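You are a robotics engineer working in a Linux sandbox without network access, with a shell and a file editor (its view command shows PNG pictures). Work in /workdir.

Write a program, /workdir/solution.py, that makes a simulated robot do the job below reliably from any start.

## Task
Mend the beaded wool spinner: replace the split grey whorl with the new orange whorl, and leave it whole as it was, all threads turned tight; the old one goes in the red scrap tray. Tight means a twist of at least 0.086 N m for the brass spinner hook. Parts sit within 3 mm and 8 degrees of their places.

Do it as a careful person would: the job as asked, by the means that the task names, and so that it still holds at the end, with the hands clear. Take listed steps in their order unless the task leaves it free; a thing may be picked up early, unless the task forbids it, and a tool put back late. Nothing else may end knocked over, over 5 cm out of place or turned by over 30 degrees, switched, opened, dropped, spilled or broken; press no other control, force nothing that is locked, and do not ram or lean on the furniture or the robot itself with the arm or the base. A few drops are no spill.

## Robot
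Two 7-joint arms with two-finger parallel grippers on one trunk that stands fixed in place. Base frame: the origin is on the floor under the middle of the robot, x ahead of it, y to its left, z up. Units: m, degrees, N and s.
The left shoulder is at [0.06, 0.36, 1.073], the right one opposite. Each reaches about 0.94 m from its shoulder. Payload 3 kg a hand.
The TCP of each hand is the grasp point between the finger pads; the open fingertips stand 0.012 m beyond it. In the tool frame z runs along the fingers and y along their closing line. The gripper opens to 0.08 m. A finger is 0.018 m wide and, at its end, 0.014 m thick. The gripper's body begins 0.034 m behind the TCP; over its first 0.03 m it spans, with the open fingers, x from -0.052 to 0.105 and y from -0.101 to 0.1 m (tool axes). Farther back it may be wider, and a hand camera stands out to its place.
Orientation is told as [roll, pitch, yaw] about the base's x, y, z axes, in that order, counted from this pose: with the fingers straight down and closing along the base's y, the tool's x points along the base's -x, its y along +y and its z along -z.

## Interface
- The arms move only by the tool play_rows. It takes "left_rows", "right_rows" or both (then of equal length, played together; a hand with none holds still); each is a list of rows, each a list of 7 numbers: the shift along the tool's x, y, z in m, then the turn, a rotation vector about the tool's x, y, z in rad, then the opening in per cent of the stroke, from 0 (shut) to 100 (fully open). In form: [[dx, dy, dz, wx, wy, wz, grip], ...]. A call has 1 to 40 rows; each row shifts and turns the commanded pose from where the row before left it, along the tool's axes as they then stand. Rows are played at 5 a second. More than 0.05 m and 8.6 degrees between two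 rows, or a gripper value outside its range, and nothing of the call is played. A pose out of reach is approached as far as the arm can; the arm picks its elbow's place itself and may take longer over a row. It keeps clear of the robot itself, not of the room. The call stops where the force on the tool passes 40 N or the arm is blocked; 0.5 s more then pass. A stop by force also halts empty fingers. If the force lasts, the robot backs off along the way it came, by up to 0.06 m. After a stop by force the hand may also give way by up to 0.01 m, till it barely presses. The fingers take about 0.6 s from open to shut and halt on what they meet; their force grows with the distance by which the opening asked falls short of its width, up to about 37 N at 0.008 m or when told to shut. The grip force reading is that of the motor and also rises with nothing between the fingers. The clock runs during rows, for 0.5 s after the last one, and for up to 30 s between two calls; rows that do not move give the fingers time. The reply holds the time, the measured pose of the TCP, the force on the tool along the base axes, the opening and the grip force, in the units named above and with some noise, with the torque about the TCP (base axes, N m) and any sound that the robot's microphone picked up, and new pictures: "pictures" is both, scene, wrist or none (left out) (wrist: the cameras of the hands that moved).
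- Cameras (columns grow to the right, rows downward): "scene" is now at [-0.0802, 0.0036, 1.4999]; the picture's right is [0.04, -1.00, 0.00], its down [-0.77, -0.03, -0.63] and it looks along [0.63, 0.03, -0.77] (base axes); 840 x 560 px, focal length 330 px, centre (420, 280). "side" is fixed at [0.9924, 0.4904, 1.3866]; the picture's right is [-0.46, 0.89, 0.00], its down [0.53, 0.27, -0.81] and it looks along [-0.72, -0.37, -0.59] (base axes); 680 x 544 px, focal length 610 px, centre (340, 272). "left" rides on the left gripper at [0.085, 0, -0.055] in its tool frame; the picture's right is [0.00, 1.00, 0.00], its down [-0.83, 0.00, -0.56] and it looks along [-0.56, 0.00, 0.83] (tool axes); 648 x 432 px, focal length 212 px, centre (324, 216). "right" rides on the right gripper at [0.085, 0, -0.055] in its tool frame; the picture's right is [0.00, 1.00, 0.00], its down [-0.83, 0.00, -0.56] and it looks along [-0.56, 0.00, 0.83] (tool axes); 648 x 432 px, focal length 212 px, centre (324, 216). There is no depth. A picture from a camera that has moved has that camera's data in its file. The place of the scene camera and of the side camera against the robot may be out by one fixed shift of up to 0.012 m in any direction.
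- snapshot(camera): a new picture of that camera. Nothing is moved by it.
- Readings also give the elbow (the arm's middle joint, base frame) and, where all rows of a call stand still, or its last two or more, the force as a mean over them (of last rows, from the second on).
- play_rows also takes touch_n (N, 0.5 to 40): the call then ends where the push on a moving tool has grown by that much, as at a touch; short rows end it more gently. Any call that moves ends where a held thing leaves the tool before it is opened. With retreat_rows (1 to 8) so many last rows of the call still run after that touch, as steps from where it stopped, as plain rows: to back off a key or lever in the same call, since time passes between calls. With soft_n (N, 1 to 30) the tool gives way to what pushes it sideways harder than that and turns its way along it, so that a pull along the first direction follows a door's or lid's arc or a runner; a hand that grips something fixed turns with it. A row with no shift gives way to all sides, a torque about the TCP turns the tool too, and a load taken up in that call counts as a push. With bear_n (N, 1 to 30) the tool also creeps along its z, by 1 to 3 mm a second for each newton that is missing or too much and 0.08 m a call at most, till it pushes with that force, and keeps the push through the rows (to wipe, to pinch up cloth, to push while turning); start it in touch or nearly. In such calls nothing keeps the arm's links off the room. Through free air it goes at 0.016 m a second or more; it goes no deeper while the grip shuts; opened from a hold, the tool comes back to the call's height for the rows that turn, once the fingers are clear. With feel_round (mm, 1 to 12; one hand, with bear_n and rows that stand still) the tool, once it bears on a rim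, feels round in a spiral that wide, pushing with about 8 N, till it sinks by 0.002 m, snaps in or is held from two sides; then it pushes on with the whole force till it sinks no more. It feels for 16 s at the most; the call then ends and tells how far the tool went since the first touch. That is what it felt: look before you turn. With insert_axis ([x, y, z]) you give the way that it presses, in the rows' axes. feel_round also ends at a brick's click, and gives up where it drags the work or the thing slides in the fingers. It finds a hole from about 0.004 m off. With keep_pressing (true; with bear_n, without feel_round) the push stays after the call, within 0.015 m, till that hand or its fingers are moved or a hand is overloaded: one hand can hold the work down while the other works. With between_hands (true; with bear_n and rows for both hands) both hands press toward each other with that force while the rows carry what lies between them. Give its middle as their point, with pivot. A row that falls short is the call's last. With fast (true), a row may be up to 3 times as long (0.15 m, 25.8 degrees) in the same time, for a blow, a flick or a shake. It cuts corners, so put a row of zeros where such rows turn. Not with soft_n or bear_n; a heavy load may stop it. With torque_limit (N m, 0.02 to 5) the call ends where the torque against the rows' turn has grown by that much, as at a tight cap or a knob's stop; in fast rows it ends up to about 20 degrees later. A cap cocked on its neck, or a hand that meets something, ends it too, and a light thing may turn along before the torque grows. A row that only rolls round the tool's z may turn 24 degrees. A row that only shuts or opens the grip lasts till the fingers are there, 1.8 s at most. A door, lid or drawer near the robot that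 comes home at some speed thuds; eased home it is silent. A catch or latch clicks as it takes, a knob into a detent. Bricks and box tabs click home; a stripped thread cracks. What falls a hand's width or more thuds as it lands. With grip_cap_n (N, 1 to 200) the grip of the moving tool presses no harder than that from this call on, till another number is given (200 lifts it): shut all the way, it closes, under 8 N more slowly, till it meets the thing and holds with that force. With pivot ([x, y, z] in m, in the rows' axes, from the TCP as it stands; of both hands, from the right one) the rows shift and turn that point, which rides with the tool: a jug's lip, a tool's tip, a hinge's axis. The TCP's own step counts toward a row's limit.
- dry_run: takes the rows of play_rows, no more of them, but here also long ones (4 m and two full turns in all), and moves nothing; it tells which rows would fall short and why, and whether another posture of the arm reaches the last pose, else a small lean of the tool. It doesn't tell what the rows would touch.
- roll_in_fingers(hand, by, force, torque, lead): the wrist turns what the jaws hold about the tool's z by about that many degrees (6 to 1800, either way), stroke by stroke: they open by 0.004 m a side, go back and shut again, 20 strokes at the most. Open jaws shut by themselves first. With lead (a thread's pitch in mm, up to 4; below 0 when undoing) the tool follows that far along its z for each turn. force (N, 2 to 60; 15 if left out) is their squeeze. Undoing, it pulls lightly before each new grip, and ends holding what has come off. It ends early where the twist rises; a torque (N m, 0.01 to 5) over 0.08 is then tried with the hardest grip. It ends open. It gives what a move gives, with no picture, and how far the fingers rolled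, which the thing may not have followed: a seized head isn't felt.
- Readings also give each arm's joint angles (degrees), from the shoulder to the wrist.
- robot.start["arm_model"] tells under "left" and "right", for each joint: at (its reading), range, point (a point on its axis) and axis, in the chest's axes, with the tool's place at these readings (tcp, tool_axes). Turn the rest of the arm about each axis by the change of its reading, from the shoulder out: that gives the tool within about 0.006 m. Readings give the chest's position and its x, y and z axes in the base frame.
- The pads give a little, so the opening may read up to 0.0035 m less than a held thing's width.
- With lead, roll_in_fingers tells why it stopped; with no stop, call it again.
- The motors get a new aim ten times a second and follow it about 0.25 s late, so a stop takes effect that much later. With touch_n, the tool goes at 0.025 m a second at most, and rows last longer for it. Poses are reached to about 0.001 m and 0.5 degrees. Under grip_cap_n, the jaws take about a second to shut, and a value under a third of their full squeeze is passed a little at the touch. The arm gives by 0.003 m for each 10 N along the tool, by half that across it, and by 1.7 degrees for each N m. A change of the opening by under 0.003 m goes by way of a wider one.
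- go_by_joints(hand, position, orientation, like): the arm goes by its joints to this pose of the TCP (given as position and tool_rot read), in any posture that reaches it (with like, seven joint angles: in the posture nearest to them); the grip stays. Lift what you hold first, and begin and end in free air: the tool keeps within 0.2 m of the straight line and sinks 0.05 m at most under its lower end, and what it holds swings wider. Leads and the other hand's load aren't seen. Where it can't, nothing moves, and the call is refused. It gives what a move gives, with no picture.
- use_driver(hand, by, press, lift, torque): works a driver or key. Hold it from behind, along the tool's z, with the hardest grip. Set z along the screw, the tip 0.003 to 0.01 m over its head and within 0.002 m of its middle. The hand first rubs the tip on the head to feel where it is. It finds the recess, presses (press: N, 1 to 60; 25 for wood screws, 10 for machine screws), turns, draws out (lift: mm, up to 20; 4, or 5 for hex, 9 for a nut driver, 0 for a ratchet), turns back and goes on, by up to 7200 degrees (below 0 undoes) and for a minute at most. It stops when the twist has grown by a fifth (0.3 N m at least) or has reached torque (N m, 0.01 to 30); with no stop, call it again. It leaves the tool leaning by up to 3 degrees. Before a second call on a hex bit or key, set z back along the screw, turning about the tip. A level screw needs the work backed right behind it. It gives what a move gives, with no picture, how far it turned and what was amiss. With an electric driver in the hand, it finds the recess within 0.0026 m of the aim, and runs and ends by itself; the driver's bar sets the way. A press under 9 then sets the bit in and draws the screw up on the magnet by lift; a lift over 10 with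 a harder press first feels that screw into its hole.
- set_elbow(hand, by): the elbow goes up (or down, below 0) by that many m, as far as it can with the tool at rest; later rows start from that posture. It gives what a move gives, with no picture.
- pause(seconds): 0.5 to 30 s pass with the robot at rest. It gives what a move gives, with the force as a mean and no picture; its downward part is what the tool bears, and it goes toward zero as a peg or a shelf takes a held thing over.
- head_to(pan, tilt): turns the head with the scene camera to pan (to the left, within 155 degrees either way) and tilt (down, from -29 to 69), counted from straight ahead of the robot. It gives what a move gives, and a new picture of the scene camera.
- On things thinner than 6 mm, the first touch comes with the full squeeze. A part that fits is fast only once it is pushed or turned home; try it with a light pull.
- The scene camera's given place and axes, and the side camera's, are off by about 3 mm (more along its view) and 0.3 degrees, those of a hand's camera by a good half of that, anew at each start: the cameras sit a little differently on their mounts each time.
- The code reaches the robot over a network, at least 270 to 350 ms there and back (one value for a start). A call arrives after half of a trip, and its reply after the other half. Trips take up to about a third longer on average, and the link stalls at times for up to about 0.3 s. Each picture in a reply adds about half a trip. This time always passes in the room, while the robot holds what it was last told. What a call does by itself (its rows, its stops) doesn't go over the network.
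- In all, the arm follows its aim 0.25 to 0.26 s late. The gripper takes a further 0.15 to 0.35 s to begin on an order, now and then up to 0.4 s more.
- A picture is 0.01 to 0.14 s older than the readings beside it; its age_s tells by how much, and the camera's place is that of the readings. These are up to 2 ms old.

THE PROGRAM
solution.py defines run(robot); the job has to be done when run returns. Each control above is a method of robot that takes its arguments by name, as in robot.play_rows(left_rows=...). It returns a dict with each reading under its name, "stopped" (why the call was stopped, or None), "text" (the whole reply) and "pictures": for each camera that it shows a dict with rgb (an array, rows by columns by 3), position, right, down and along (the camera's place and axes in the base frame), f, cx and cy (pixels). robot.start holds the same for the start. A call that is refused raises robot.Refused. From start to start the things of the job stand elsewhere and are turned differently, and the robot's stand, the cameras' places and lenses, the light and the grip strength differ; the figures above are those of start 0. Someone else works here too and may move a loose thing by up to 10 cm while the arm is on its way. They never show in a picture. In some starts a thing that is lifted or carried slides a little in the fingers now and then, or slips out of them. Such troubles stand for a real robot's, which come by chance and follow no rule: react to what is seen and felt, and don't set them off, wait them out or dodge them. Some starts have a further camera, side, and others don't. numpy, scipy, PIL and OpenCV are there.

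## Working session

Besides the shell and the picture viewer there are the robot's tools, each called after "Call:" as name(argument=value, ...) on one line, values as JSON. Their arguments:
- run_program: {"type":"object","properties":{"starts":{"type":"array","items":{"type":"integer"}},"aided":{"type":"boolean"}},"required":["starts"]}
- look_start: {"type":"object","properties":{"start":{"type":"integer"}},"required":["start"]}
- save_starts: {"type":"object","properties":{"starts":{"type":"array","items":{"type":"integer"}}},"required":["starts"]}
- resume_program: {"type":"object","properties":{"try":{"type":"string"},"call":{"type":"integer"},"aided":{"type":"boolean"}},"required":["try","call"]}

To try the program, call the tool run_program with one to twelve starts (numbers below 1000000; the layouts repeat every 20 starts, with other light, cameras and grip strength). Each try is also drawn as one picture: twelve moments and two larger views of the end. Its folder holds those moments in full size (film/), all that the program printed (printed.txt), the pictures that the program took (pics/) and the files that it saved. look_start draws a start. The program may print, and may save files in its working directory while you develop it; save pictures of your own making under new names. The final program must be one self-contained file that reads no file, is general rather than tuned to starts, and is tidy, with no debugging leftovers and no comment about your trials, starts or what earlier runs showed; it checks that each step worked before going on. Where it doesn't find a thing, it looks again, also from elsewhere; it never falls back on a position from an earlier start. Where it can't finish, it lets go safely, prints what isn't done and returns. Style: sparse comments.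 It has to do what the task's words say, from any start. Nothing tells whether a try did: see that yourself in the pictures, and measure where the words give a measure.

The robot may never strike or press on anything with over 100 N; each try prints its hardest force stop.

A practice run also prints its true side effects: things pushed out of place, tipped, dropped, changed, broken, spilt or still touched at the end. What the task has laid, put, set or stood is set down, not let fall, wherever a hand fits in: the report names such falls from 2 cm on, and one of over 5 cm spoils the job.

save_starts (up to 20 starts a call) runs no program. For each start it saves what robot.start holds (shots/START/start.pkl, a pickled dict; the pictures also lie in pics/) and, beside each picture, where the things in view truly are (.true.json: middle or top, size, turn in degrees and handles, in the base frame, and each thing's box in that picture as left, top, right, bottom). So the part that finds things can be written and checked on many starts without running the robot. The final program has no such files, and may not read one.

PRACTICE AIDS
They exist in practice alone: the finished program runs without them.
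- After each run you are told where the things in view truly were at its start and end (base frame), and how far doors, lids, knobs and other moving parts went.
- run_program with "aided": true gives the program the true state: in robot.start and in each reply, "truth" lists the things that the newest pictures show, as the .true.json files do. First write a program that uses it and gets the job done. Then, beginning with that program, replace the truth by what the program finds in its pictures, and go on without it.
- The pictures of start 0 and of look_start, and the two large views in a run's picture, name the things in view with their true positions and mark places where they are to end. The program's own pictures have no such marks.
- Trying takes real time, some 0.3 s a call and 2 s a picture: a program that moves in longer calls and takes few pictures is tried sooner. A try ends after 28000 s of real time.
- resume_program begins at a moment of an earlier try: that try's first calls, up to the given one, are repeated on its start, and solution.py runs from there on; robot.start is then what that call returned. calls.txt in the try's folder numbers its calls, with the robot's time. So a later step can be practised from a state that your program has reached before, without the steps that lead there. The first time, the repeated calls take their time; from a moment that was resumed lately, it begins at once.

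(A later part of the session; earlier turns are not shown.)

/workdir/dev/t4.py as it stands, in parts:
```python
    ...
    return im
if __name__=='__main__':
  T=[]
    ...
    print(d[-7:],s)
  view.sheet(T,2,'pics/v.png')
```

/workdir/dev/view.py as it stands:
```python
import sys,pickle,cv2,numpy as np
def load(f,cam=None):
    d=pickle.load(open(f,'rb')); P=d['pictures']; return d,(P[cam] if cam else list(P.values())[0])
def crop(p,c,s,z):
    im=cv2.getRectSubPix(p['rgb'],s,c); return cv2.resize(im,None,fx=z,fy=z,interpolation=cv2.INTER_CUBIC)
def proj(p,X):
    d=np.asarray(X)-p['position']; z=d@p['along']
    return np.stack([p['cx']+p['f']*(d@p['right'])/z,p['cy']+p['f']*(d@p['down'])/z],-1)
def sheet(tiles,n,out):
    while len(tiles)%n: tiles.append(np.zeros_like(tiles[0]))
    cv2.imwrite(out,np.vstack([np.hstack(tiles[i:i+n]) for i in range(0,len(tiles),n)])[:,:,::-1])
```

```bash
cd /workdir; for d in runs/018_*; do echo == $d; grep -E '!!|trying|Error|Unfin|Mishap|^calls|peck' $d/printed.txt | cut -c1-260; done
```

```text
== runs/018_start21
  !! #103 hook moved [0.566 0.005 0.92 ] -> [0.566 0.006 0.928] tilt 1
  !! #112 in hand hook off [ 1.  -0.6 -2. ] tilt 0 pitch -0 w 0.0171
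  #241 peck([0.5662 0.0054 0.9117],0.0070) -> 0.0076 off [-0.6  1.6 -7.6] F [0.7, 0.4, 0.1]
  !! #271 in hand purple off [ 1.6 -0.5 -0.6] tilt 4 pitch -6 w 0.0174
  !! #273 in hand purple off [ 2.3  0.2 -1.2] tilt 4 pitch -6 w 0.0174
  #277 peck([0.5661 0.0051 0.9118],0.0070) -> 0.0073 off [-0.5 -1.3 -7.3] F [-1.0, 0.2, 0.2]
  #313 peck([0.5661 0.0041 0.912 ],0.0070) -> 0.0071 off [ 0.5  0.7 -7.1] F [0.6, 0.5, 0.4]
  !! #352 in hand hook off [-1.8  0.1  0.4] tilt 0 pitch 0 w 0.0171
  !! #354 in hand hook off [-1.7  0.1  1. ] tilt 0 pitch 0 w 0.0171
  #361 peck([0.5626 0.0075 0.9116],0.0040) -> -0.0012 off [1.3 0.6 1.2] F [1.0, 0.1, 0.3]
  #367 peck([0.5654 0.0063 0.9116],0.0050) -> 0.0004 off [-0.4  0.5 -0.4] F [0.7, 1.1, -0.7]
calls 452 pics 85 sim 830.8 real 855
== runs/018_start22
  !! #95 hook moved [0.532 0.041 0.92 ] -> [0.531 0.042 0.926] tilt 1
  !! #181 in hand grey off [ 1.7  0.3 -0.3] tilt 2 pitch 0 w 0.0531
  #221 peck([0.5296 0.0431 0.9121],0.0070) -> 0.0076 off [-0.3  0.1 -7.6] F [0.7, 0.3, -0.4]
  !! #248 in hand purple off [ 1.7  0.5 -1.4] tilt 0 pitch -6 w 0.0175
  !! #250 in hand purple off [ 2.2 -0.8 -0.5] tilt 0 pitch -6 w 0.0175
  #254 peck([0.5302 0.0413 0.912 ],0.0070) -> 0.0075 off [-1.   0.1 -7.5] F [1.3, -0.2, -0.3]
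  #290 peck([0.5277 0.042  0.9122],0.0070) -> 0.0077 off [-0.8  0.8 -7.7] F [-0.3, -0.1, -0.8]
  #335 peck([0.5273 0.0425 0.9121],0.0040) -> -0.0010 off [1.3 0.4 1. ] F [-0.1, -0.2, -0.3]
  #343 peck([0.5301 0.0414 0.9121],0.0050) -> 0.0008 off [ 0.3 -0.6 -0.8] F [0.6, -0.9, -0.9]
calls 428 pics 81 sim 827.1 real 869
== runs/018_start27
  !! #97 hook moved [ 0.673 -0.03   0.92 ] -> [ 0.674 -0.029  0.927] tilt 0
  !! #159 in hand purple off [ 1.4 -0.2  0.2] tilt 1 pitch 0 w 0.0173
  !! #214 in hand orange off [ 3.  -0.4  6.3] tilt 4 pitch -8 w 0.0516
  !! #216 in hand orange off [ 2.7 -0.1  5.9] tilt 3 pitch -8 w 0.0516
  #222 peck([ 0.6741 -0.03    0.9119],0.0070) -> 0.0077 off [-0.4 -0.1 -7.7] F [0.6, 0.0, -0.1]
  !! #251 in hand purple off [-0.3 -0.4  1.1] tilt 4 pitch 0 w 0.0171
  !! #253 in hand purple off [ 0.3 -0.2  1.5] tilt 4 pitch 0 w 0.0171
  #257 peck([ 0.6715 -0.0321  0.9123],0.0070) -> 0.0073 off [-0.1  0.2 -7.3] F [-0.9, -0.3, 0.1]
  !! #286 in hand pink off [0.4 0.2 1.4] tilt 0 pitch -0 w 0.0172
  #291 peck([ 0.671  -0.0327  0.9121],0.0070) -> 0.0072 off [ 0.3 -0.1 -7.2] F [0.4, 0.1, -0.6]
  #332 peck([ 0.6699 -0.0324  0.9121],0.0040) -> 0.0006 off [ 0.9  0.3 -0.6] F [0.2, -0.3, 0.2]
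  #340 peck([ 0.6727 -0.0335  0.9121],0.0050) -> -0.0008 off [-0.  -0.3  0.8] F [-0.1, -0.2, 1.6]
  #348 peck([ 0.6727 -0.0335  0.9121],0.0050) -> 0.0006 off [-0.1  0.4 -0.6] F [-0.3, -1.0, 1.0]
  #356 peck([ 0.6724 -0.0344  0.9121],0.0050) -> 0.0004 off [-0.8  0.2 -0.4] F [-0.2, 1.1, -0.2]
  #360 peck([ 0.6731 -0.0325  0.9121],0.0050) -> 0.0005 off [-0.3 -0.2 -0.5] F [-0.6, 0.7, 0.2]
  #368 peck([ 0.6719 -0.0332  0.9121],0.0050) -> 0.0005 off [ 0.4 -0.3 -0.5] F [-0.3, 1.1, 1.9]
  #376 peck([ 0.6736 -0.0338  0.9121],0.0050) -> 0.0006 off [-0.8  0.1 -0.6] F [-0.7, 0.5, -0.1]
  #384 peck([ 0.672  -0.0353  0.9121],0.0050) -> -0.0009 off [ 0.5 -0.2  0.9] F [-0.8, -0.7, 0.1]
  #392 peck([ 0.6734 -0.0316  0.9121],0.0050) -> 0.0006 off [-0.6 -0.  -0.6] F [0.2, -1.1, 0.8]
brass hook: it does not go over the pin; trying again
  !! #407 in hand hook off [1.6 0.2 1.4] tilt 1 pitch 0 w 0.0169
  #412 peck([ 0.6706 -0.0316  0.9121],0.0040) -> -0.0010 off [-0.3 -0.1  1. ] F [0.6, 0.7, 0.8]
  #420 peck([ 0.6734 -0.0326  0.9121],0.0050) -> 0.0005 off [-0.7  0.1 -0.5] F [-0.7, 0.2, 0.2]
calls 518 pics 85 sim 923.9 real 1057
== runs/018_start32
  !! #95 hook moved [ 0.638 -0.065  0.92 ] -> [ 0.639 -0.064  0.927] tilt 0
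  !! #104 in hand hook off [ 2.2 -0.1 -0.8] tilt 0 pitch 0 w 0.017
split grey whorl: there is no room for the hand at the tray; trying again
split grey whorl: there is no room for the hand at the tray; trying again
split grey whorl: there is no room for the hand at the tray; trying again
split grey whorl: there is no room for the hand at the tray; trying again
split grey whorl: there is no room for the hand at the tray; trying again
split grey whorl: there is no room for the hand at the tray; trying again
split grey whorl: there is no room for the hand at the tray; trying again
split grey whorl: there is no room for the hand at the tray; trying again
split grey whorl: there is no room for the hand at the tray; trying again
split grey whorl: there is no room for the hand at the tray; trying again
split grey whorl: there is no room for the hand at the tray; trying again
split grey whorl: there is no room for the hand at the tray; trying again
split grey whorl: there is no room for the hand at the tray; trying again
split grey whorl: there is no room for the hand at the tray; trying again
    raise Unfinished(f'the {TITLE[name]} could not be put in its place')
<run_path>.Unfinished: the split grey whorl could not be put in its place
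calls 174 pics 32 sim 326.8 real 345
```

```bash
cd /workdir; grep -A14 'pick_up(orange' runs/018_start27/printed.txt | cut -c1-220; grep -A8 'pick_up(purple' runs/018_start2[127]/printed.txt | cut -c18-240; grep -E 'note_grasp' runs/018_start*/printed.txt | cut -c15-220; cat > dev/q.py <<'E'
import sys,glob,pickle; sys.path.insert(0,'dev')
import view,numpy as np,cv2
def files(d,a,b): return [f for f in sorted(glob.glob(f'runs/{d}/q*.pkl')) if a<=int(f[-8:-4])<=b]
if __name__=='__main__':
    T=[]
    for spec in sys.argv[2:]:
        d,a,b=spec.split(':')
        for f in files(d,int(a),int(b)):
            D,p=view.load(f); im=p['rgb'].copy()
            if sys.argv[1]=='c': im=view.crop(p,(324.,270.),(216,216),2)
            elif sys.argv[1]=='m': im=view.crop(p,(324.,230.),(400,320),1.2)
            cv2.putText(im,f[5:-4],(4,14),0,.45,(255,255,255),1); T.append(im)
    view.sheet(T,4 if sys.argv[1] in 'cm' else 3,'pics/v.png')
E
python dev/q.py c 018_start27:205:217 018_start27:247:254 018_start21:266:274
```

```text
#198 t364.6 > pick_up(orange,P([ 0.6003 -0.0133  0.7552] [0. 0.]))
  #210 note_grasp(orange,P([ 0.6019 -0.0116  0.7567] [0.8 3.4])) -> None [orange [0.602, -0.012, 0.755] y56.0 t0] grasp [-1.5316  0.      8.8079] lp -7.9 w 0.0519
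#211 t386.7 > thread_on()
  !! #214 in hand orange off [ 3.  -0.4  6.3] tilt 4 pitch -8 w 0.0516
  !! #216 in hand orange off [ 2.7 -0.1  5.9] tilt 3 pitch -8 w 0.0516
  #216 sight(pin,25.5704,-7.9111) -> P([ 0.6741 -0.03    0.9119] [-0.  0.]) [shaft [0.673, -0.03, 0.83] y-138.0 t0]
  #222 peck([ 0.6741 -0.03    0.9119],0.0070) -> 0.0077 off [-0.4 -0.1 -7.7] F [0.6, 0.0, -0.1]
  #230 sight(orange) -> P([ 0.6724 -0.0316  0.8707] [-0.1 -0.1]) [orange [0.672, -0.032, 0.87] y59.0 t1]
#230 t422.4 > bring(purple,thread_on,is_seated)
  #234 survey(None,[0. 0. 0.]) -> None {'grey': [0.781, 0.025], 'purple': [0.7, 0.077], 'pink': [0.588, -0.079], 'hook': [0.636, -0.13]} tray None spots 262
#234 t426.6 > pick_up(purple,P([0.7005 0.0766 0.7552] [0. 0.]))
  #247 note_grasp(purple,P([0.7022 0.0706 0.7554] [ 0. -0.])) -> None [purple [0.702, 0.071, 0.755] y107.0 t0] grasp [-0.2521  0.      6.9608] lp 0.3 w 0.0171
#248 t450.8 > thread_on()
  !! #251 in hand purple off [-0.3 -0.4  1.1] tilt 4 pitch 0 w 0.0171
  !! #253 in hand purple off [ 0.3 -0.2  1.5] tilt 4 pitch 0 w 0.0171
printed.txt:#253 t452.2 > pick_up(purple,P([0.5827 0.0989 0.7549] [0. 0.]))
printed.txt-  #267 note_grasp(purple,P([0.5827 0.0985 0.7547] [-0.  0.])) -> None [purple [0.582, 0.099, 0.756] y165.0 t4] grasp [-1.4221 -0.      7.1788] lp -6.0 w 0.0174
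printed.txt-#268 t479.1 > thread_on()
printed.txt-  !! #271 in hand purple off [ 1.6 -0.5 -0.6] tilt 4 pitch -6 w 0.0174
printed.txt-  !! #273 in hand purple off [ 2.3  0.2 -1.2] tilt 4 pitch -6 w 0.0174
printed.txt-  #273 sight(pin,-67.0325,-5.9956) -> P([0.5661 0.0051 0.9118] [ 0. -0.]) [shaft [0.567, 0.006, 0.83] y-133.0 t0]
printed.txt-  #277 peck([0.5661 0.0051 0.9118],0.0070) -> 0.0073 off [-0.5 -1.3 -7.3] F [-1.0, 0.2, 0.2]
printed.txt-  #285 sight(purple) -> P([0.5654 0.0047 0.8834] [0. 0.]) [purple [0.567, 0.005, 0.884] y167.0 t0]
printed.txt-#285 t512.0 > bring(pink,thread_on,is_seated)

printed.txt:#233 t441.4 > pick_up(purple,P([ 0.5242 -0.0486  0.7551] [0. 0.]))
printed.txt-  #244 note_grasp(purple,P([ 0.5245 -0.0481  0.7545] [0. 0.])) -> None [purple [0.524, -0.049, 0.755] y-4.0 t0] grasp [-0.816   0.      7.5161] lp -6.1 w 0.0176
printed.txt-#245 t463.9 > thread_on()
printed.txt-  !! #248 in hand purple off [ 1.7  0.5 -1.4] tilt 0 pitch -6 w 0.0175
printed.txt-  !! #250 in hand purple off [ 2.2 -0.8 -0.5] tilt 0 pitch -6 w 0.0175
printed.txt-  #250 sight(pin,53.9969,-6.1012) -> P([0.5302 0.0413 0.912 ] [0. 0.]) [shaft [0.531, 0.04, 0.83] y-130.0 t1]
printed.txt-  #254 peck([0.5302 0.0413 0.912 ],0.0070) -> 0.0075 off [-1.   0.1 -7.5] F [1.3, -0.2, -0.3]
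printed.txt-  #262 sight(purple) -> P([0.5281 0.0411 0.884 ] [-0.  0.]) [purple [0.528, 0.04, 0.884] y-6.0 t1]
printed.txt-#262 t498.4 > bring(pink,thread_on,is_seated)

printed.txt:#234 t426.6 > pick_up(purple,P([0.7005 0.0766 0.7552] [0. 0.]))
printed.txt-  #247 note_grasp(purple,P([0.7022 0.0706 0.7554] [ 0. -0.])) -> None [purple [0.702, 0.071, 0.755] y107.0 t0] grasp [-0.2521  0.      6.9608] lp 0.3 w 0.0171
printed.txt-#248 t450.8 > thread_on()
printed.txt-  !! #251 in hand purple off [-0.3 -0.4  1.1] tilt 4 pitch 0 w 0.0171
printed.txt-  !! #253 in hand purple off [ 0.3 -0.2  1.5] tilt 4 pitch 0 w 0.0171
printed.txt-  #253 sight(pin,-84.4296,0.2969) -> P([ 0.6715 -0.0321  0.9123] [ 0. -0.]) [shaft [0.672, -0.031, 0.83] y-138.0 t1]
printed.txt-  #257 peck([ 0.6715 -0.0321  0.9123],0.0070) -> 0.0073 off [-0.1  0.2 -7.3] F [-0.9, -0.3, 0.1]
printed.txt-  #265 sight(purple) -> P([ 0.672  -0.0326  0.884 ] [-0. -0.]) [purple [0.671, -0.032, 0.884] y110.0 t2]
printed.txt-#265 t483.1 > bring(pink,thread_on,is_seated)
21/printed.txt:  #103 note_grasp(hook,P([0.5654 0.0052 0.9187] [0. 0.])) -> None [hook [0.566, 0.006, 0.928] y96.0 t1] grasp [-0.4369  0.      8.2175] lp -0.1 w 0.0171
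21/printed.txt:  #136 note_grasp(pink,P([0.5662 0.0047 0.8977] [0. 0.])) -> None [pink [0.567, 0.005, 0.898] y-131.0 t0] grasp [-0.8016  0.      6.9818] lp -0.0 w 0.0174
21/printed.txt:  #161 note_grasp(purple,P([0.5666 0.0044 0.8836] [-0.  0.])) -> None [purple [0.567, 0.005, 0.884] y-133.0 t0] grasp [-0.2987 -0.      7.2104] lp -0.1 w 0.0176
21/printed.txt:  #190 note_grasp(grey,P([0.5661 0.0027 0.8694] [ 0.1 -0.1])) -> None [grey [0.566, 0.003, 0.87] y-132.0 t1] grasp [-0.7895 -0.      9.0916] lp 0.1 w 0.0526
21/printed.txt:  #231 note_grasp(orange,P([ 0.5886 -0.0612  0.7553] [ 1.4 -1.4])) -> None [orange [0.589, -0.061, 0.755] y-66.0 t0] grasp [0.261  0.     8.4768] lp -4.3 w 0.0525
21/printed.txt:  #267 note_grasp(purple,P([0.5827 0.0985 0.7547] [-0.  0.])) -> None [purple [0.582, 0.099, 0.756] y165.0 t4] grasp [-1.4221 -0.      7.1788] lp -6.0 w 0.0174
21/printed.txt:  #302 note_grasp(pink,P([ 0.4692 -0.0332  0.7552] [ 0. -0.])) -> None [pink [0.47, -0.033, 0.755] y171.0 t0] grasp [-0.4687 -0.      6.9624] lp 0.3 w 0.0175
21/printed.txt:  #337 note_grasp(hook,P([ 0.5206 -0.0885  0.7555] [ 0. -0.])) -> None [hook [0.522, -0.087, 0.763] y89.0 t0] grasp [0.2085 0.     6.5618] lp 0.1 w 0.0171
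22/printed.txt:  #95 note_grasp(hook,P([0.5314 0.0422 0.9185] [0. 0.])) -> None [hook [0.531, 0.042, 0.926] y96.0 t1] grasp [-0.4132  0.      7.4759] lp 0.0 w 0.0166
22/printed.txt:  #127 note_grasp(pink,P([0.5298 0.0431 0.8981] [-0. -0.])) -> None [pink [0.53, 0.044, 0.898] y-132.0 t2] grasp [-0.4641  0.      7.2391] lp -0.1 w 0.0175
22/printed.txt:  #151 note_grasp(purple,P([0.5286 0.0433 0.8838] [ 0. -0.])) -> None [purple [0.529, 0.042, 0.884] y-126.0 t2] grasp [-0.5581 -0.      7.4335] lp 0.1 w 0.0172
22/printed.txt:  #176 note_grasp(grey,P([0.5296 0.0432 0.8702] [-0.1  0. ])) -> None [grey [0.529, 0.042, 0.871] y-128.0 t2] grasp [-0.5497  0.      8.4143] lp 0.3 w 0.0531
22/printed.txt:  #208 note_grasp(orange,P([ 0.4546 -0.0374  0.7556] [-1.1 -1.1])) -> None [orange [0.455, -0.038, 0.755] y-79.0 t0] grasp [-0.0156  0.      9.1203] lp 1.9 w 0.053
22/printed.txt:  #244 note_grasp(purple,P([ 0.5245 -0.0481  0.7545] [0. 0.])) -> None [purple [0.524, -0.049, 0.755] y-4.0 t0] grasp [-0.816   0.      7.5161] lp -6.1 w 0.0176
22/printed.txt:  #277 note_grasp(pink,P([0.5648 0.149  0.7548] [0. 0.])) -> None [pink [0.565, 0.149, 0.755] y127.0 t1] grasp [-0.3618  0.      7.0491] lp 0.0 w 0.0175
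22/printed.txt:  #313 note_grasp(hook,P([0.439  0.0272 0.7556] [-0.  0.])) -> None [hook [0.439, 0.027, 0.763] y70.0 t0] grasp [0.248  0.     7.3884] lp -0.2 w 0.0167
27/printed.txt:  #97 note_grasp(hook,P([ 0.6742 -0.0301  0.9189] [0. 0.])) -> None [hook [0.674, -0.029, 0.927] y94.0 t0] grasp [-1.8132 -0.      6.9582] lp 0.3 w 0.0166
27/printed.txt:  #130 note_grasp(pink,P([ 0.6749 -0.0307  0.8984] [-0.  0.])) -> None [pink [0.675, -0.031, 0.898] y-138.0 t0] grasp [ 0.7949 -0.      6.9095] lp 0.0 w 0.0174
27/printed.txt:  #154 note_grasp(purple,P([ 0.674  -0.0294  0.8837] [-0. -0.])) -> None [purple [0.674, -0.03, 0.884] y-138.0 t0] grasp [-0.4552 -0.      7.3018] lp 0.0 w 0.0173
27/printed.txt:  #179 note_grasp(grey,P([ 0.6733 -0.0296  0.87  ] [ 0.1 -0. ])) -> None [grey [0.673, -0.029, 0.87] y-138.0 t0] grasp [0.2486 0.     8.7325] lp 0.1 w 0.0524
27/printed.txt:  #210 note_grasp(orange,P([ 0.6019 -0.0116  0.7567] [0.8 3.4])) -> None [orange [0.602, -0.012, 0.755] y56.0 t0] grasp [-1.5316  0.      8.8079] lp -7.9 w 0.0519
27/printed.txt:  #247 note_grasp(purple,P([0.7022 0.0706 0.7554] [ 0. -0.])) -> None [purple [0.702, 0.071, 0.755] y107.0 t0] grasp [-0.2521  0.      6.9608] lp 0.3 w 0.0171
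27/printed.txt:  #282 note_grasp(pink,P([ 0.5876 -0.0797  0.7558] [0. 0.])) -> None [pink [0.587, -0.079, 0.755] y-138.0 t0] grasp [ 0.6437 -0.      7.0925] lp -0.2 w 0.0172
27/printed.txt:  #318 note_grasp(hook,P([ 0.6361 -0.1299  0.7558] [ 0. -0.])) -> None [hook [0.636, -0.13, 0.763] y78.0 t0] grasp [-0.6202 -0.      7.1453] lp 0.1 w 0.0168
32/printed.txt:  #95 note_grasp(hook,P([ 0.6387 -0.0647  0.9179] [0. 0.])) -> None [hook [0.639, -0.064, 0.927] y95.0 t0] grasp [-2.3278 -0.      7.5791] lp 0.2 w 0.017
32/printed.txt:  #124 note_grasp(pink,P([ 0.6386 -0.0651  0.8975] [0. 0.])) -> None [pink [0.638, -0.065, 0.898] y-136.0 t1] grasp [ 0.2114 -0.      7.2258] lp 0.2 w 0.0177
32/printed.txt:  #149 note_grasp(purple,P([ 0.6385 -0.0665  0.8838] [-0.  0.])) -> None [purple [0.639, -0.066, 0.884] y-135.0 t0] grasp [0.5942 0.     7.6705] lp 0.2 w 0.0174
32/printed.txt:  #173 note_grasp(grey,P([ 0.6384 -0.0663  0.8693] [ 0.1 -0. ])) -> None [grey [0.639, -0.066, 0.87] y-136.0 t0] grasp [0.252  0.     8.9269] lp -0.1 w 0.0523
```

View /workdir/pics/v.png

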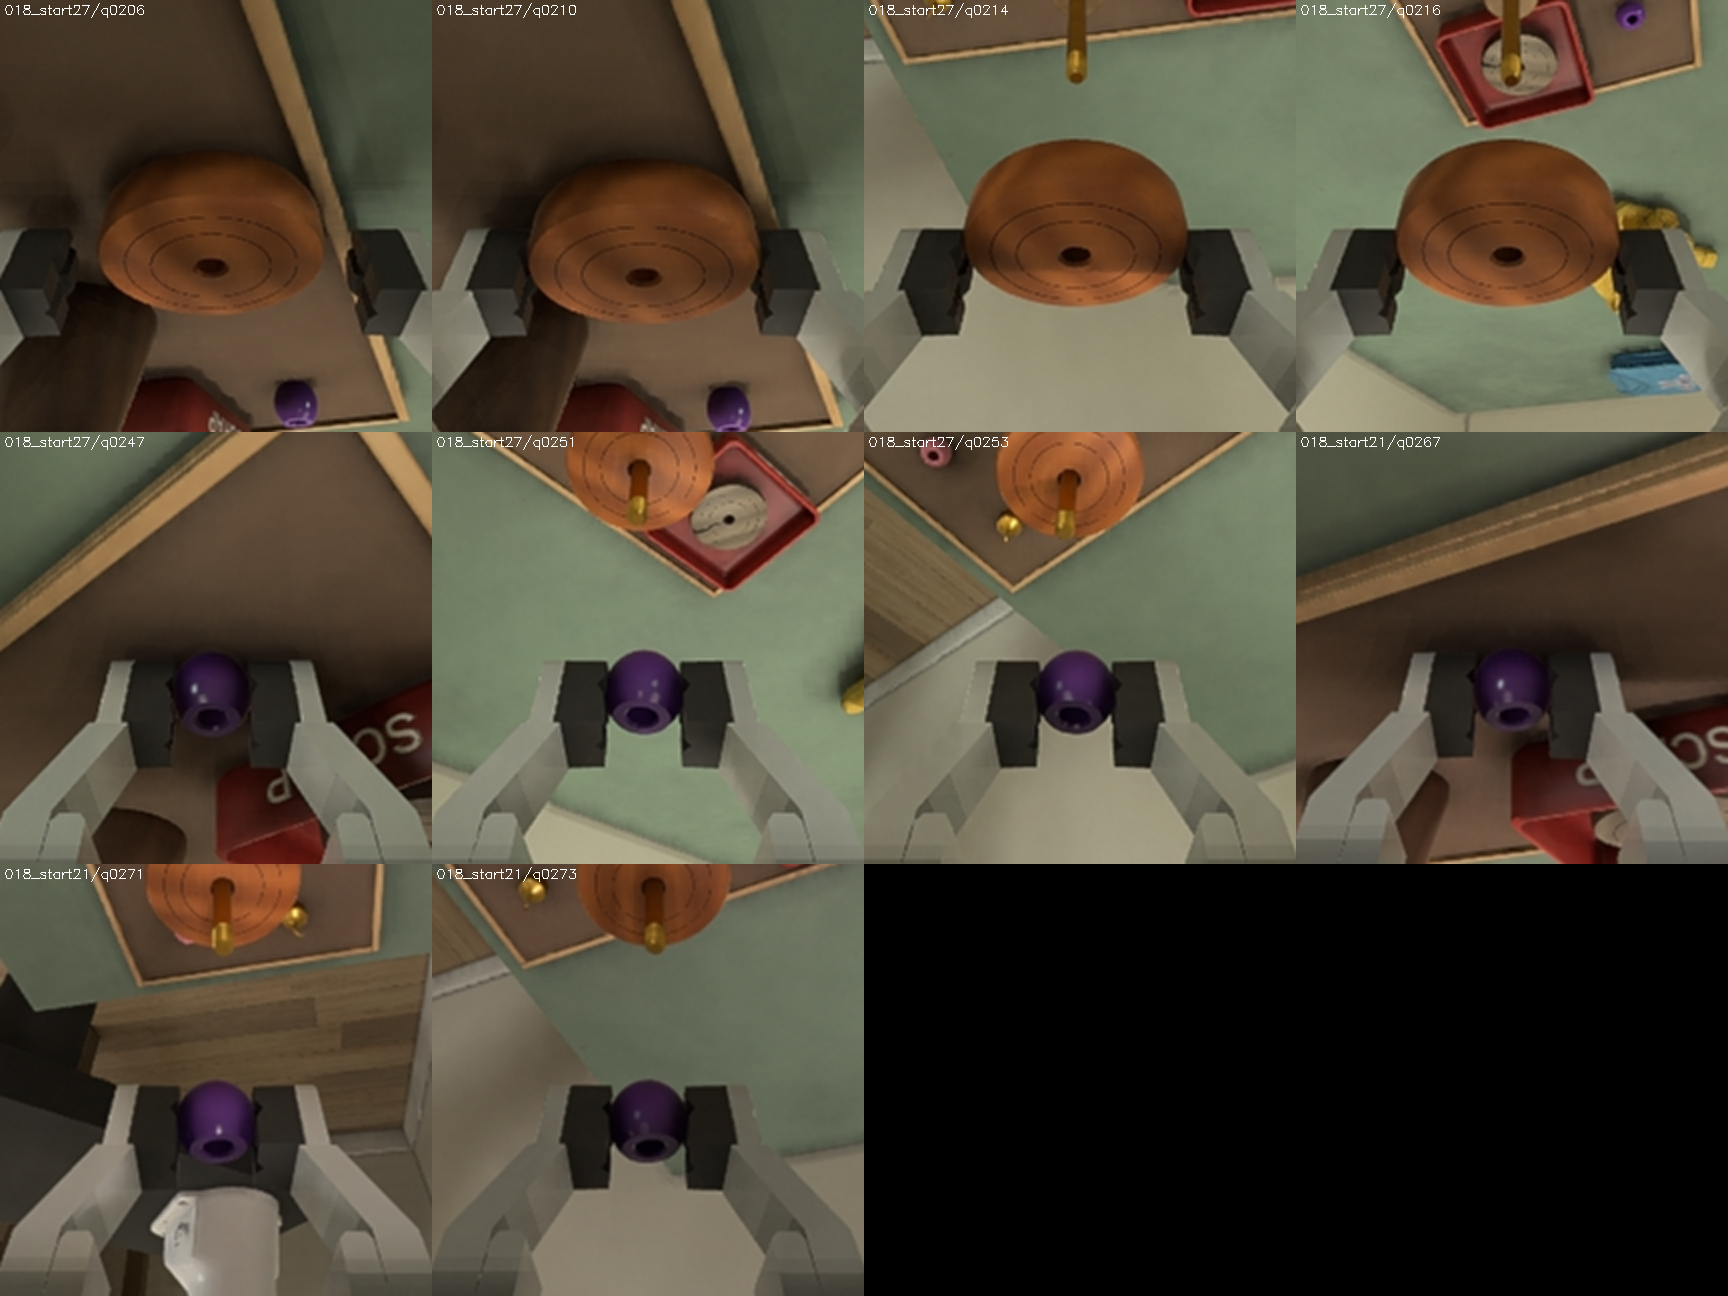

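```bash
cd /workdir; ls; ls dev runs; wc -l dev/*.py; cat dev/mk.sh; cat dev/p1.py
```

```text
dev
mont.py
pics
runs
shots
solution.py
start0
summ.py
dev:
base.py
dbg.py
e1.py
e10.py
e11.py
e12.py
e13.py
e14.py
e15.py
e2.py
e3.py
e4.py
e5.py
e6.py
e7.py
e8.py
e9.py
fit.pkl
full.py
kin.py
mk.sh
p1.py
p2.py
p3.py
q.py
s1.py
s2.py
s3.py
s4.py
stats.py
t1.py
t2.py
t3.py
t4.py
t5.py
view.py
vis.py

runs:
002_start0
003_start0
004_start0
005_start0
006_start0
007_start0
008_start0
009_start0
010_start0
011_start0
012_start0
013_start0
014_start0
015_start0
016_start0
016_start12
016_start15
016_start18
016_start19
016_start4
016_start7
016_start8
017_start0
018_start21
018_start22
018_start27
018_start32
    59 dev/base.py
    84 dev/dbg.py
    15 dev/e1.py
    17 dev/e10.py
    23 dev/e11.py
    13 dev/e12.py
    10 dev/e13.py
    15 dev/e14.py
    29 dev/e15.py
    16 dev/e2.py
    19 dev/e3.py
    20 dev/e4.py
    16 dev/e5.py
    21 dev/e6.py
    24 dev/e7.py
    32 dev/e8.py
    20 dev/e9.py
   946 dev/full.py
    37 dev/kin.py
   280 dev/p1.py
   126 dev/p2.py
   540 dev/p3.py
    13 dev/q.py
     8 dev/s1.py
    12 dev/s2.py
    10 dev/s3.py
    30 dev/s4.py
    26 dev/stats.py
    48 dev/t1.py
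    53 dev/t2.py
    26 dev/t3.py
    21 dev/t4.py
    16 dev/t5.py
    11 dev/view.py
    70 dev/vis.py
  2706 total
#!/bin/sh
cd /workdir; cat dev/p1.py dev/p2.py dev/p3.py > dev/full.py; cat dev/full.py dev/dbg.py $1 > solution.py; python -c "import solution"
"""Mend the beaded wool spinner: one hand steadies the shaft, the other swaps the whorl."""
from collections import namedtuple
from itertools import combinations

import cv2
import numpy as np
from scipy.optimize import least_squares
from scipy.spatial.transform import Rotation

MM = 0.001
UP = np.array([0.0, 0.0, 1.0])
DOWN = np.diag([-1.0, 1.0, -1.0])

Pose = namedtuple('Pose', 'centre axis')


def lathe(profile):
    """Points of a turned body about its middle, from (radius, height) pairs in mm."""
    angles = np.linspace(0, 2 * np.pi, 48, endpoint=False)
    return MM * np.array([[r * np.cos(a), r * np.sin(a), z] for r, z in profile for a in angles])


BEAD = lathe([(np.sqrt(9.55 ** 2 - z ** 2), z) for z in np.linspace(-7, 7, 11)])
WHORL = lathe([(12, -7), (26.9, -4.6), (26.9, 4.6), (12, 7)])
SHAPE = dict(grey=WHORL, orange=WHORL, purple=BEAD, pink=BEAD,
             hook=lathe([(8.2, -7), (8.8, -6.4), (8.8, 3.6), (3.4, 7.5)]),
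             pin=lathe([(2.9, -7), (2.9, -1.2), (2.2, 0)]))
RADIUS = {name: points[:, 0].max() for name, points in SHAPE.items()}
HALF = 7 * MM
TITLE = dict(grey='split grey whorl', orange='new orange whorl', purple='purple bead', pink='pink bead',
             hook='brass hook', tray='red scrap tray')

# Heights over the collar that the whorl rests on.
SEAT = dict(grey=7 * MM, orange=7 * MM, purple=21 * MM, pink=35 * MM, hook=49 * MM, pin=49 * MM)
MAT = -0.115
HOVER = 0.098

TRAY_SIDE, TRAY_HEIGHT = 0.09, 0.022
PITCH = 1 * MM
TIGHT = 0.135

# How far beyond the TCP a part's middle is gripped; the fingertips then end just over its foot.
DEPTH = dict(grey=9 * MM, orange=9 * MM, purple=7 * MM, pink=7 * MM, hook=7 * MM)
HOOK_OPENING = 0.027
SEARCH = MM * np.array([(x, y, 0) for x, y in ((0, 0), (0, 0), (1, 0), (-1, 0), (0, 0.9), (0, -0.9), (2, 0), (-2, 0))])
SIDE_POSTURE = [10, 50, 15, 110, 105, 72, 17]

# Direction (degrees) and distance from white in the plane of log(R/G), log(B/G), then brightness against the mat.
COLOUR = dict(purple=(42, 80, 0.35, 2, 0.2, 9), pink=(9, 38, 0.3, 0.8, 0.5, 9), tray=(-12, 7, 0.36, 2, 0.3, 9),
              orange=(-54, -30, 0.46, 1.5, 0.95, 9), hook=(-88, -57, 0.45, 3, 0.25, 9), pin=(-88, -55, 0.45, 3, 0.25, 9),
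              grey=(-65, -25, 0.085, 0.195, 0.4, 1.6), mat=(-45, -24, 0.2, 0.31, 0.55, 1.35))
MAT_TINT = np.exp([0.2, 0.0, -0.14])


class Mishap(Exception):
    """A step went wrong but can be tried again."""


class Unfinished(Exception):
    """The job cannot be carried on."""


def unit(vector):
    return vector / np.linalg.norm(vector)


def heading(degrees):
    return np.array([np.cos(np.radians(degrees)), np.sin(np.radians(degrees)), 0.0])


def bearing(vector):
    return np.degrees(np.arctan2(vector[1], vector[0]))


def wrap(degrees):
    return (degrees + 180) % 360 - 180


def span(vector):
    return np.hypot(vector[..., 0], vector[..., 1])


def hand_axes(yaw, pitch=0.0):
    """Tool axes; the camera stands opposite the yaw's heading, and a positive pitch raises it."""
    return Rotation.from_euler('ZY', [yaw, pitch], degrees=True).as_matrix() @ DOWN


def across(axis):
    """Rows: two directions square to the axis, then the axis."""
    side = unit(np.cross(axis, [0.31, 0.95, 0.05]))
    return np.array([side, np.cross(axis, side), axis])


def disc(radius):
    return cv2.getStructuringElement(cv2.MORPH_ELLIPSE, (2 * radius + 1, 2 * radius + 1))


class View:
    """A picture with its camera."""

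    def __init__(self, picture, fix=np.zeros(6), mat=None):
        self.rgb = np.asarray(picture['rgb'], np.float32)
        self.f = picture['f']
        self.middle = np.array([picture['cx'], picture['cy']]) - 0.5
        self.given = np.array(picture['position']), np.array([picture[k] for k in ('right', 'down', 'along')])
        self.correct(fix)
        if mat is None:
            bright = self.rgb[self.rgb.min(2) > np.percentile(self.rgb.min(2), 85)]
            mat = 0.55 * MAT_TINT * np.median(bright, axis=0)
        balanced = (self.rgb + 4) * MAT_TINT / (mat + 4)
        chroma = np.log(balanced[..., [0, 2]] / balanced[..., [1]])
        self.hue = np.degrees(np.arctan2(chroma[..., 1], chroma[..., 0]))
        self.strength = span(chroma)
        self.brightness = self.rgb.max(2) / mat.max()

    def correct(self, fix):
        position, axes = self.given
        self.position = position + fix[:3] @ axes
        self.axes = Rotation.from_rotvec(fix[3:]).as_matrix() @ axes

    def project(self, points):
        local = (points - self.position) @ self.axes.T
        return self.middle + self.f * local[..., :2] / np.maximum(local[..., 2:], 0.01)

    def ray(self, pixels):
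        flat = (pixels - self.middle) / self.f
        return np.concatenate([flat, np.ones_like(flat[..., :1])], -1) @ self.axes

    def on_level(self, pixels, z):
        ray = self.ray(pixels)
        return self.position + ray * (z - self.position[2]) / np.minimum(ray[..., 2:], -0.01)

    def mask(self, name):
        limits = np.reshape(COLOUR[name], (3, 2))
        values = self.hue, self.strength, self.brightness
        return np.uint8(np.all([(value > low) & (value < high) for value, (low, high) in zip(values, limits)], 0))

    def sample(self, image, points):
        """The image's values at a grid of points in the room."""
        pixels = np.float32(self.project(points))
        return cv2.remap(image, pixels[..., 0], pixels[..., 1], cv2.INTER_LINEAR)

    def blobs(self, name, least=6):
        """Centres and areas of the patches of a colour, the largest first."""
        _, _, stats, centres = cv2.connectedComponentsWithStats(self.mask(name))
        found = [(c, a) for c, a in zip(centres[1:], stats[1:, cv2.CC_STAT_AREA]) if a >= least]
        return sorted(found, key=lambda blob: -blob[1])

    def hull(self, points):
        return cv2.convexHull(self.project(points).astype(np.float32))

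    def match(self, model, pose, reach):
        """The shift in pixels that lays the model best on its colours, and how well each part then agrees."""
        hulls = [self.hull(pose.centre + points @ across(pose.axis)) for _, points in model]
        x, y, width, height = cv2.boundingRect(np.vstack(hulls))
        corner, size = np.array([x - 4, y - 4]), np.array([width + 8, height + 8])
        if size.max() > 400 or np.any(np.abs(corner + size / 2 - self.middle) > self.middle + reach):
            return np.zeros(2), np.zeros(len(model))
        window = np.float32([[1, 0, reach - corner[0]], [0, 1, reach - corner[1]]])
        covered = np.zeros(size[::-1], np.uint8)
        scores = []
        for (name, _), hull in zip(model, hulls):
            inside = cv2.fillConvexPoly(np.zeros_like(covered), np.int32((hull - corner) * 16), 1, shift=4)
            inside &= 1 - covered
            covered |= inside
            around = cv2.dilate(inside, disc(3)) - inside
            template = np.float32(inside / max(inside.sum(), 1) - around / max(around.sum(), 1))
            seen = cv2.warpAffine(np.float32(self.mask(name)), window, tuple(int(n) for n in size + 2 * reach))
            scores.append(cv2.matchTemplate(seen, template, cv2.TM_CCORR))
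        x, y = cv2.minMaxLoc(sum(scores))[3]
        return np.array([x - reach, y - reach]), np.array([score[y, x] for score in scores])

    def edges(self, model, pose, shift, reach):
        """Points on the model's outline, the edges found near them, and the outline's normals."""
        frame = across(pose.axis)
        steps = np.arange(-reach - 1, reach + 1.01, 0.25)
        found, above = [], []
        for name, points in model:
            pixels = self.project(pose.centre + points @ frame)
            order = cv2.convexHull(pixels.astype(np.float32), returnPoints=False)[:, 0]
            order = np.append(order, order[0])
            run = np.append(0, np.cumsum(span(np.diff(pixels[order], axis=0))))
            at = np.linspace(0, run[-1], 64, endpoint=False)
            rim = np.stack([np.interp(at, run, points[order, i]) for i in range(3)], 1)
            outline = self.project(pose.centre + rim @ frame)
            tangent = np.roll(outline, -1, 0) - np.roll(outline, 1, 0)
            normal = tangent[:, ::-1] * [1, -1] / span(tangent)[:, None]
            normal *= np.sign(np.sum((outline - outline.mean(0)) * normal))
            probe = np.float32((outline + shift)[:, None] + steps[:, None] * normal[:, None])
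            line = cv2.remap(self.rgb, probe[..., 0], probe[..., 1], cv2.INTER_LINEAR, borderMode=cv2.BORDER_REPLICATE)
            change, offsets = np.linalg.norm(line[:, 6:] - line[:, :-6], axis=2), steps[3:-3]
            best = offsets[np.argmax(change * np.exp(-0.5 * (offsets / reach) ** 2), 1)]
            change = change * (np.abs(offsets - best[:, None]) <= 1)
            weight = np.clip(change - 0.6 * change.max(1, keepdims=True), 0, None) + 1e-9
            offset = weight @ offsets / weight.sum(1)
            good = (change.max(1) > 10) & (np.abs(offset) < reach - 0.3)
            if name == 'pin':
                good &= rim[:, 2] > points[:, 2].min() + 0.1 * MM
            for hull in above:
                good &= np.array([cv2.pointPolygonTest(hull, tuple(p), True) < -2.5 for p in outline.tolist()])
            above.append(self.hull(pose.centre + points @ frame))
            found.append((rim[good], (outline + shift + offset[:, None] * normal)[good], normal[good]))
        return [np.vstack(column) for column in zip(*found)]


def fit(views, shifts, model, pose, spread, calibrate=False):
    """Lay the model's outline on the edges in the views; spread is how far x, y, z and the tilt may be out.

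    Returns the pose, the share of the outline that lies on edges, and the correction of the camera."""
    frame = across(pose.axis)
    prior = np.array([*spread, spread[3]] + calibrate * (3 * [2.5 * MM] + 3 * [0.003]))

    def posed(x):
        if calibrate:
            for view in views:
                view.correct(x[5:] * prior[5:])
        change = x[:5] * prior[:5]
        return Pose(pose.centre + change[:3], unit(pose.axis + change[3:] @ frame[:2]))

    def misses(x):
        now = posed(x)
        return np.concatenate([np.sum((view.project(now.centre + rim @ across(now.axis)) - edge) * normal, 1)
                               for view, (rim, edge, normal) in zip(views, marks)])

    def residuals(x):
        miss = misses(x)
        return np.append(np.sign(miss) * soft * np.sqrt(np.log1p((miss / soft) ** 2)), x)

    x = np.zeros(len(prior))
    for reach, soft in ((3.5, 3.0), (2.5, 0.6), (2.0, 0.4)):
        marks = [view.edges(model, posed(x), shift, reach) for view, shift in zip(views, shifts)]
        shifts = [np.zeros(2)] * len(views)
        x = least_squares(residuals, x, max_nfev=20).x
    share = np.sum(np.abs(misses(x)) < 0.8) / (64 * len(views) * len(model))
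    return posed(x), share, x[5:] * prior[5:]


def measure(views, name, pose, spread, reach=30):
    """The pose of a part that should be near the given one, or None where it is not seen there."""
    model = [(name, SHAPE[name])]
    shifts, scores = zip(*(view.match(model, pose, reach) for view in views))
    if np.min(scores) < 0.3:
        return None
    return fit(views, shifts, model, pose, spread)[0]


def stack_model(names):
    return [(name, SHAPE[name] + SEAT[name] * UP) for name in reversed(names)]


def crossing(views, pixels):
    """The point nearest to the rays through these pixels."""
    rays = [unit(view.ray(pixel)) for view, pixel in zip(views, pixels)]
    squares = [np.eye(3) - np.outer(ray, ray) for ray in rays]
    return np.linalg.lstsq(sum(squares), sum(s @ view.position for s, view in zip(squares, views)), rcond=None)[0]


def find_beads(views):
    """The purple bead that has the pink one just over it, or None."""
    purple = [[centre for centre, _ in view.blobs('purple', 3)[:8]] for view in views]
    best, best_score = None, 2.0
    for i, j in combinations(range(len(views)), 2):
        for a in purple[i]:
            for b in purple[j]:
                point = crossing((views[i], views[j]), (a, b))
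                rays = [unit(point - views[k].position) for k in (i, j)]
                if not (0.2 < point[0] < 1.0 and abs(point[1]) < 0.7 and 0.5 < point[2] < 1.2) or rays[0] @ rays[1] > 0.98:
                    continue
                seen = []
                for view, centres in zip(views, purple):
                    slack = view.f * 0.016 / np.linalg.norm(point - view.position) + 2
                    near = [c for c in centres if span(c - view.project(point)) < slack]
                    if near:
                        over = near[0] + view.project(point + 2 * HALF * UP) - view.project(point)
                        pink = cv2.getRectSubPix(np.float32(view.mask('pink')), (7, 7), tuple(over.tolist())).mean()
                        seen.append((view, near[0], 1 + min(pink, 0.4)))
                score = sum(weight for _, _, weight in seen)
                if score > best_score:
                    best, best_score = crossing(*list(zip(*seen))[:2]), score
    return best
```

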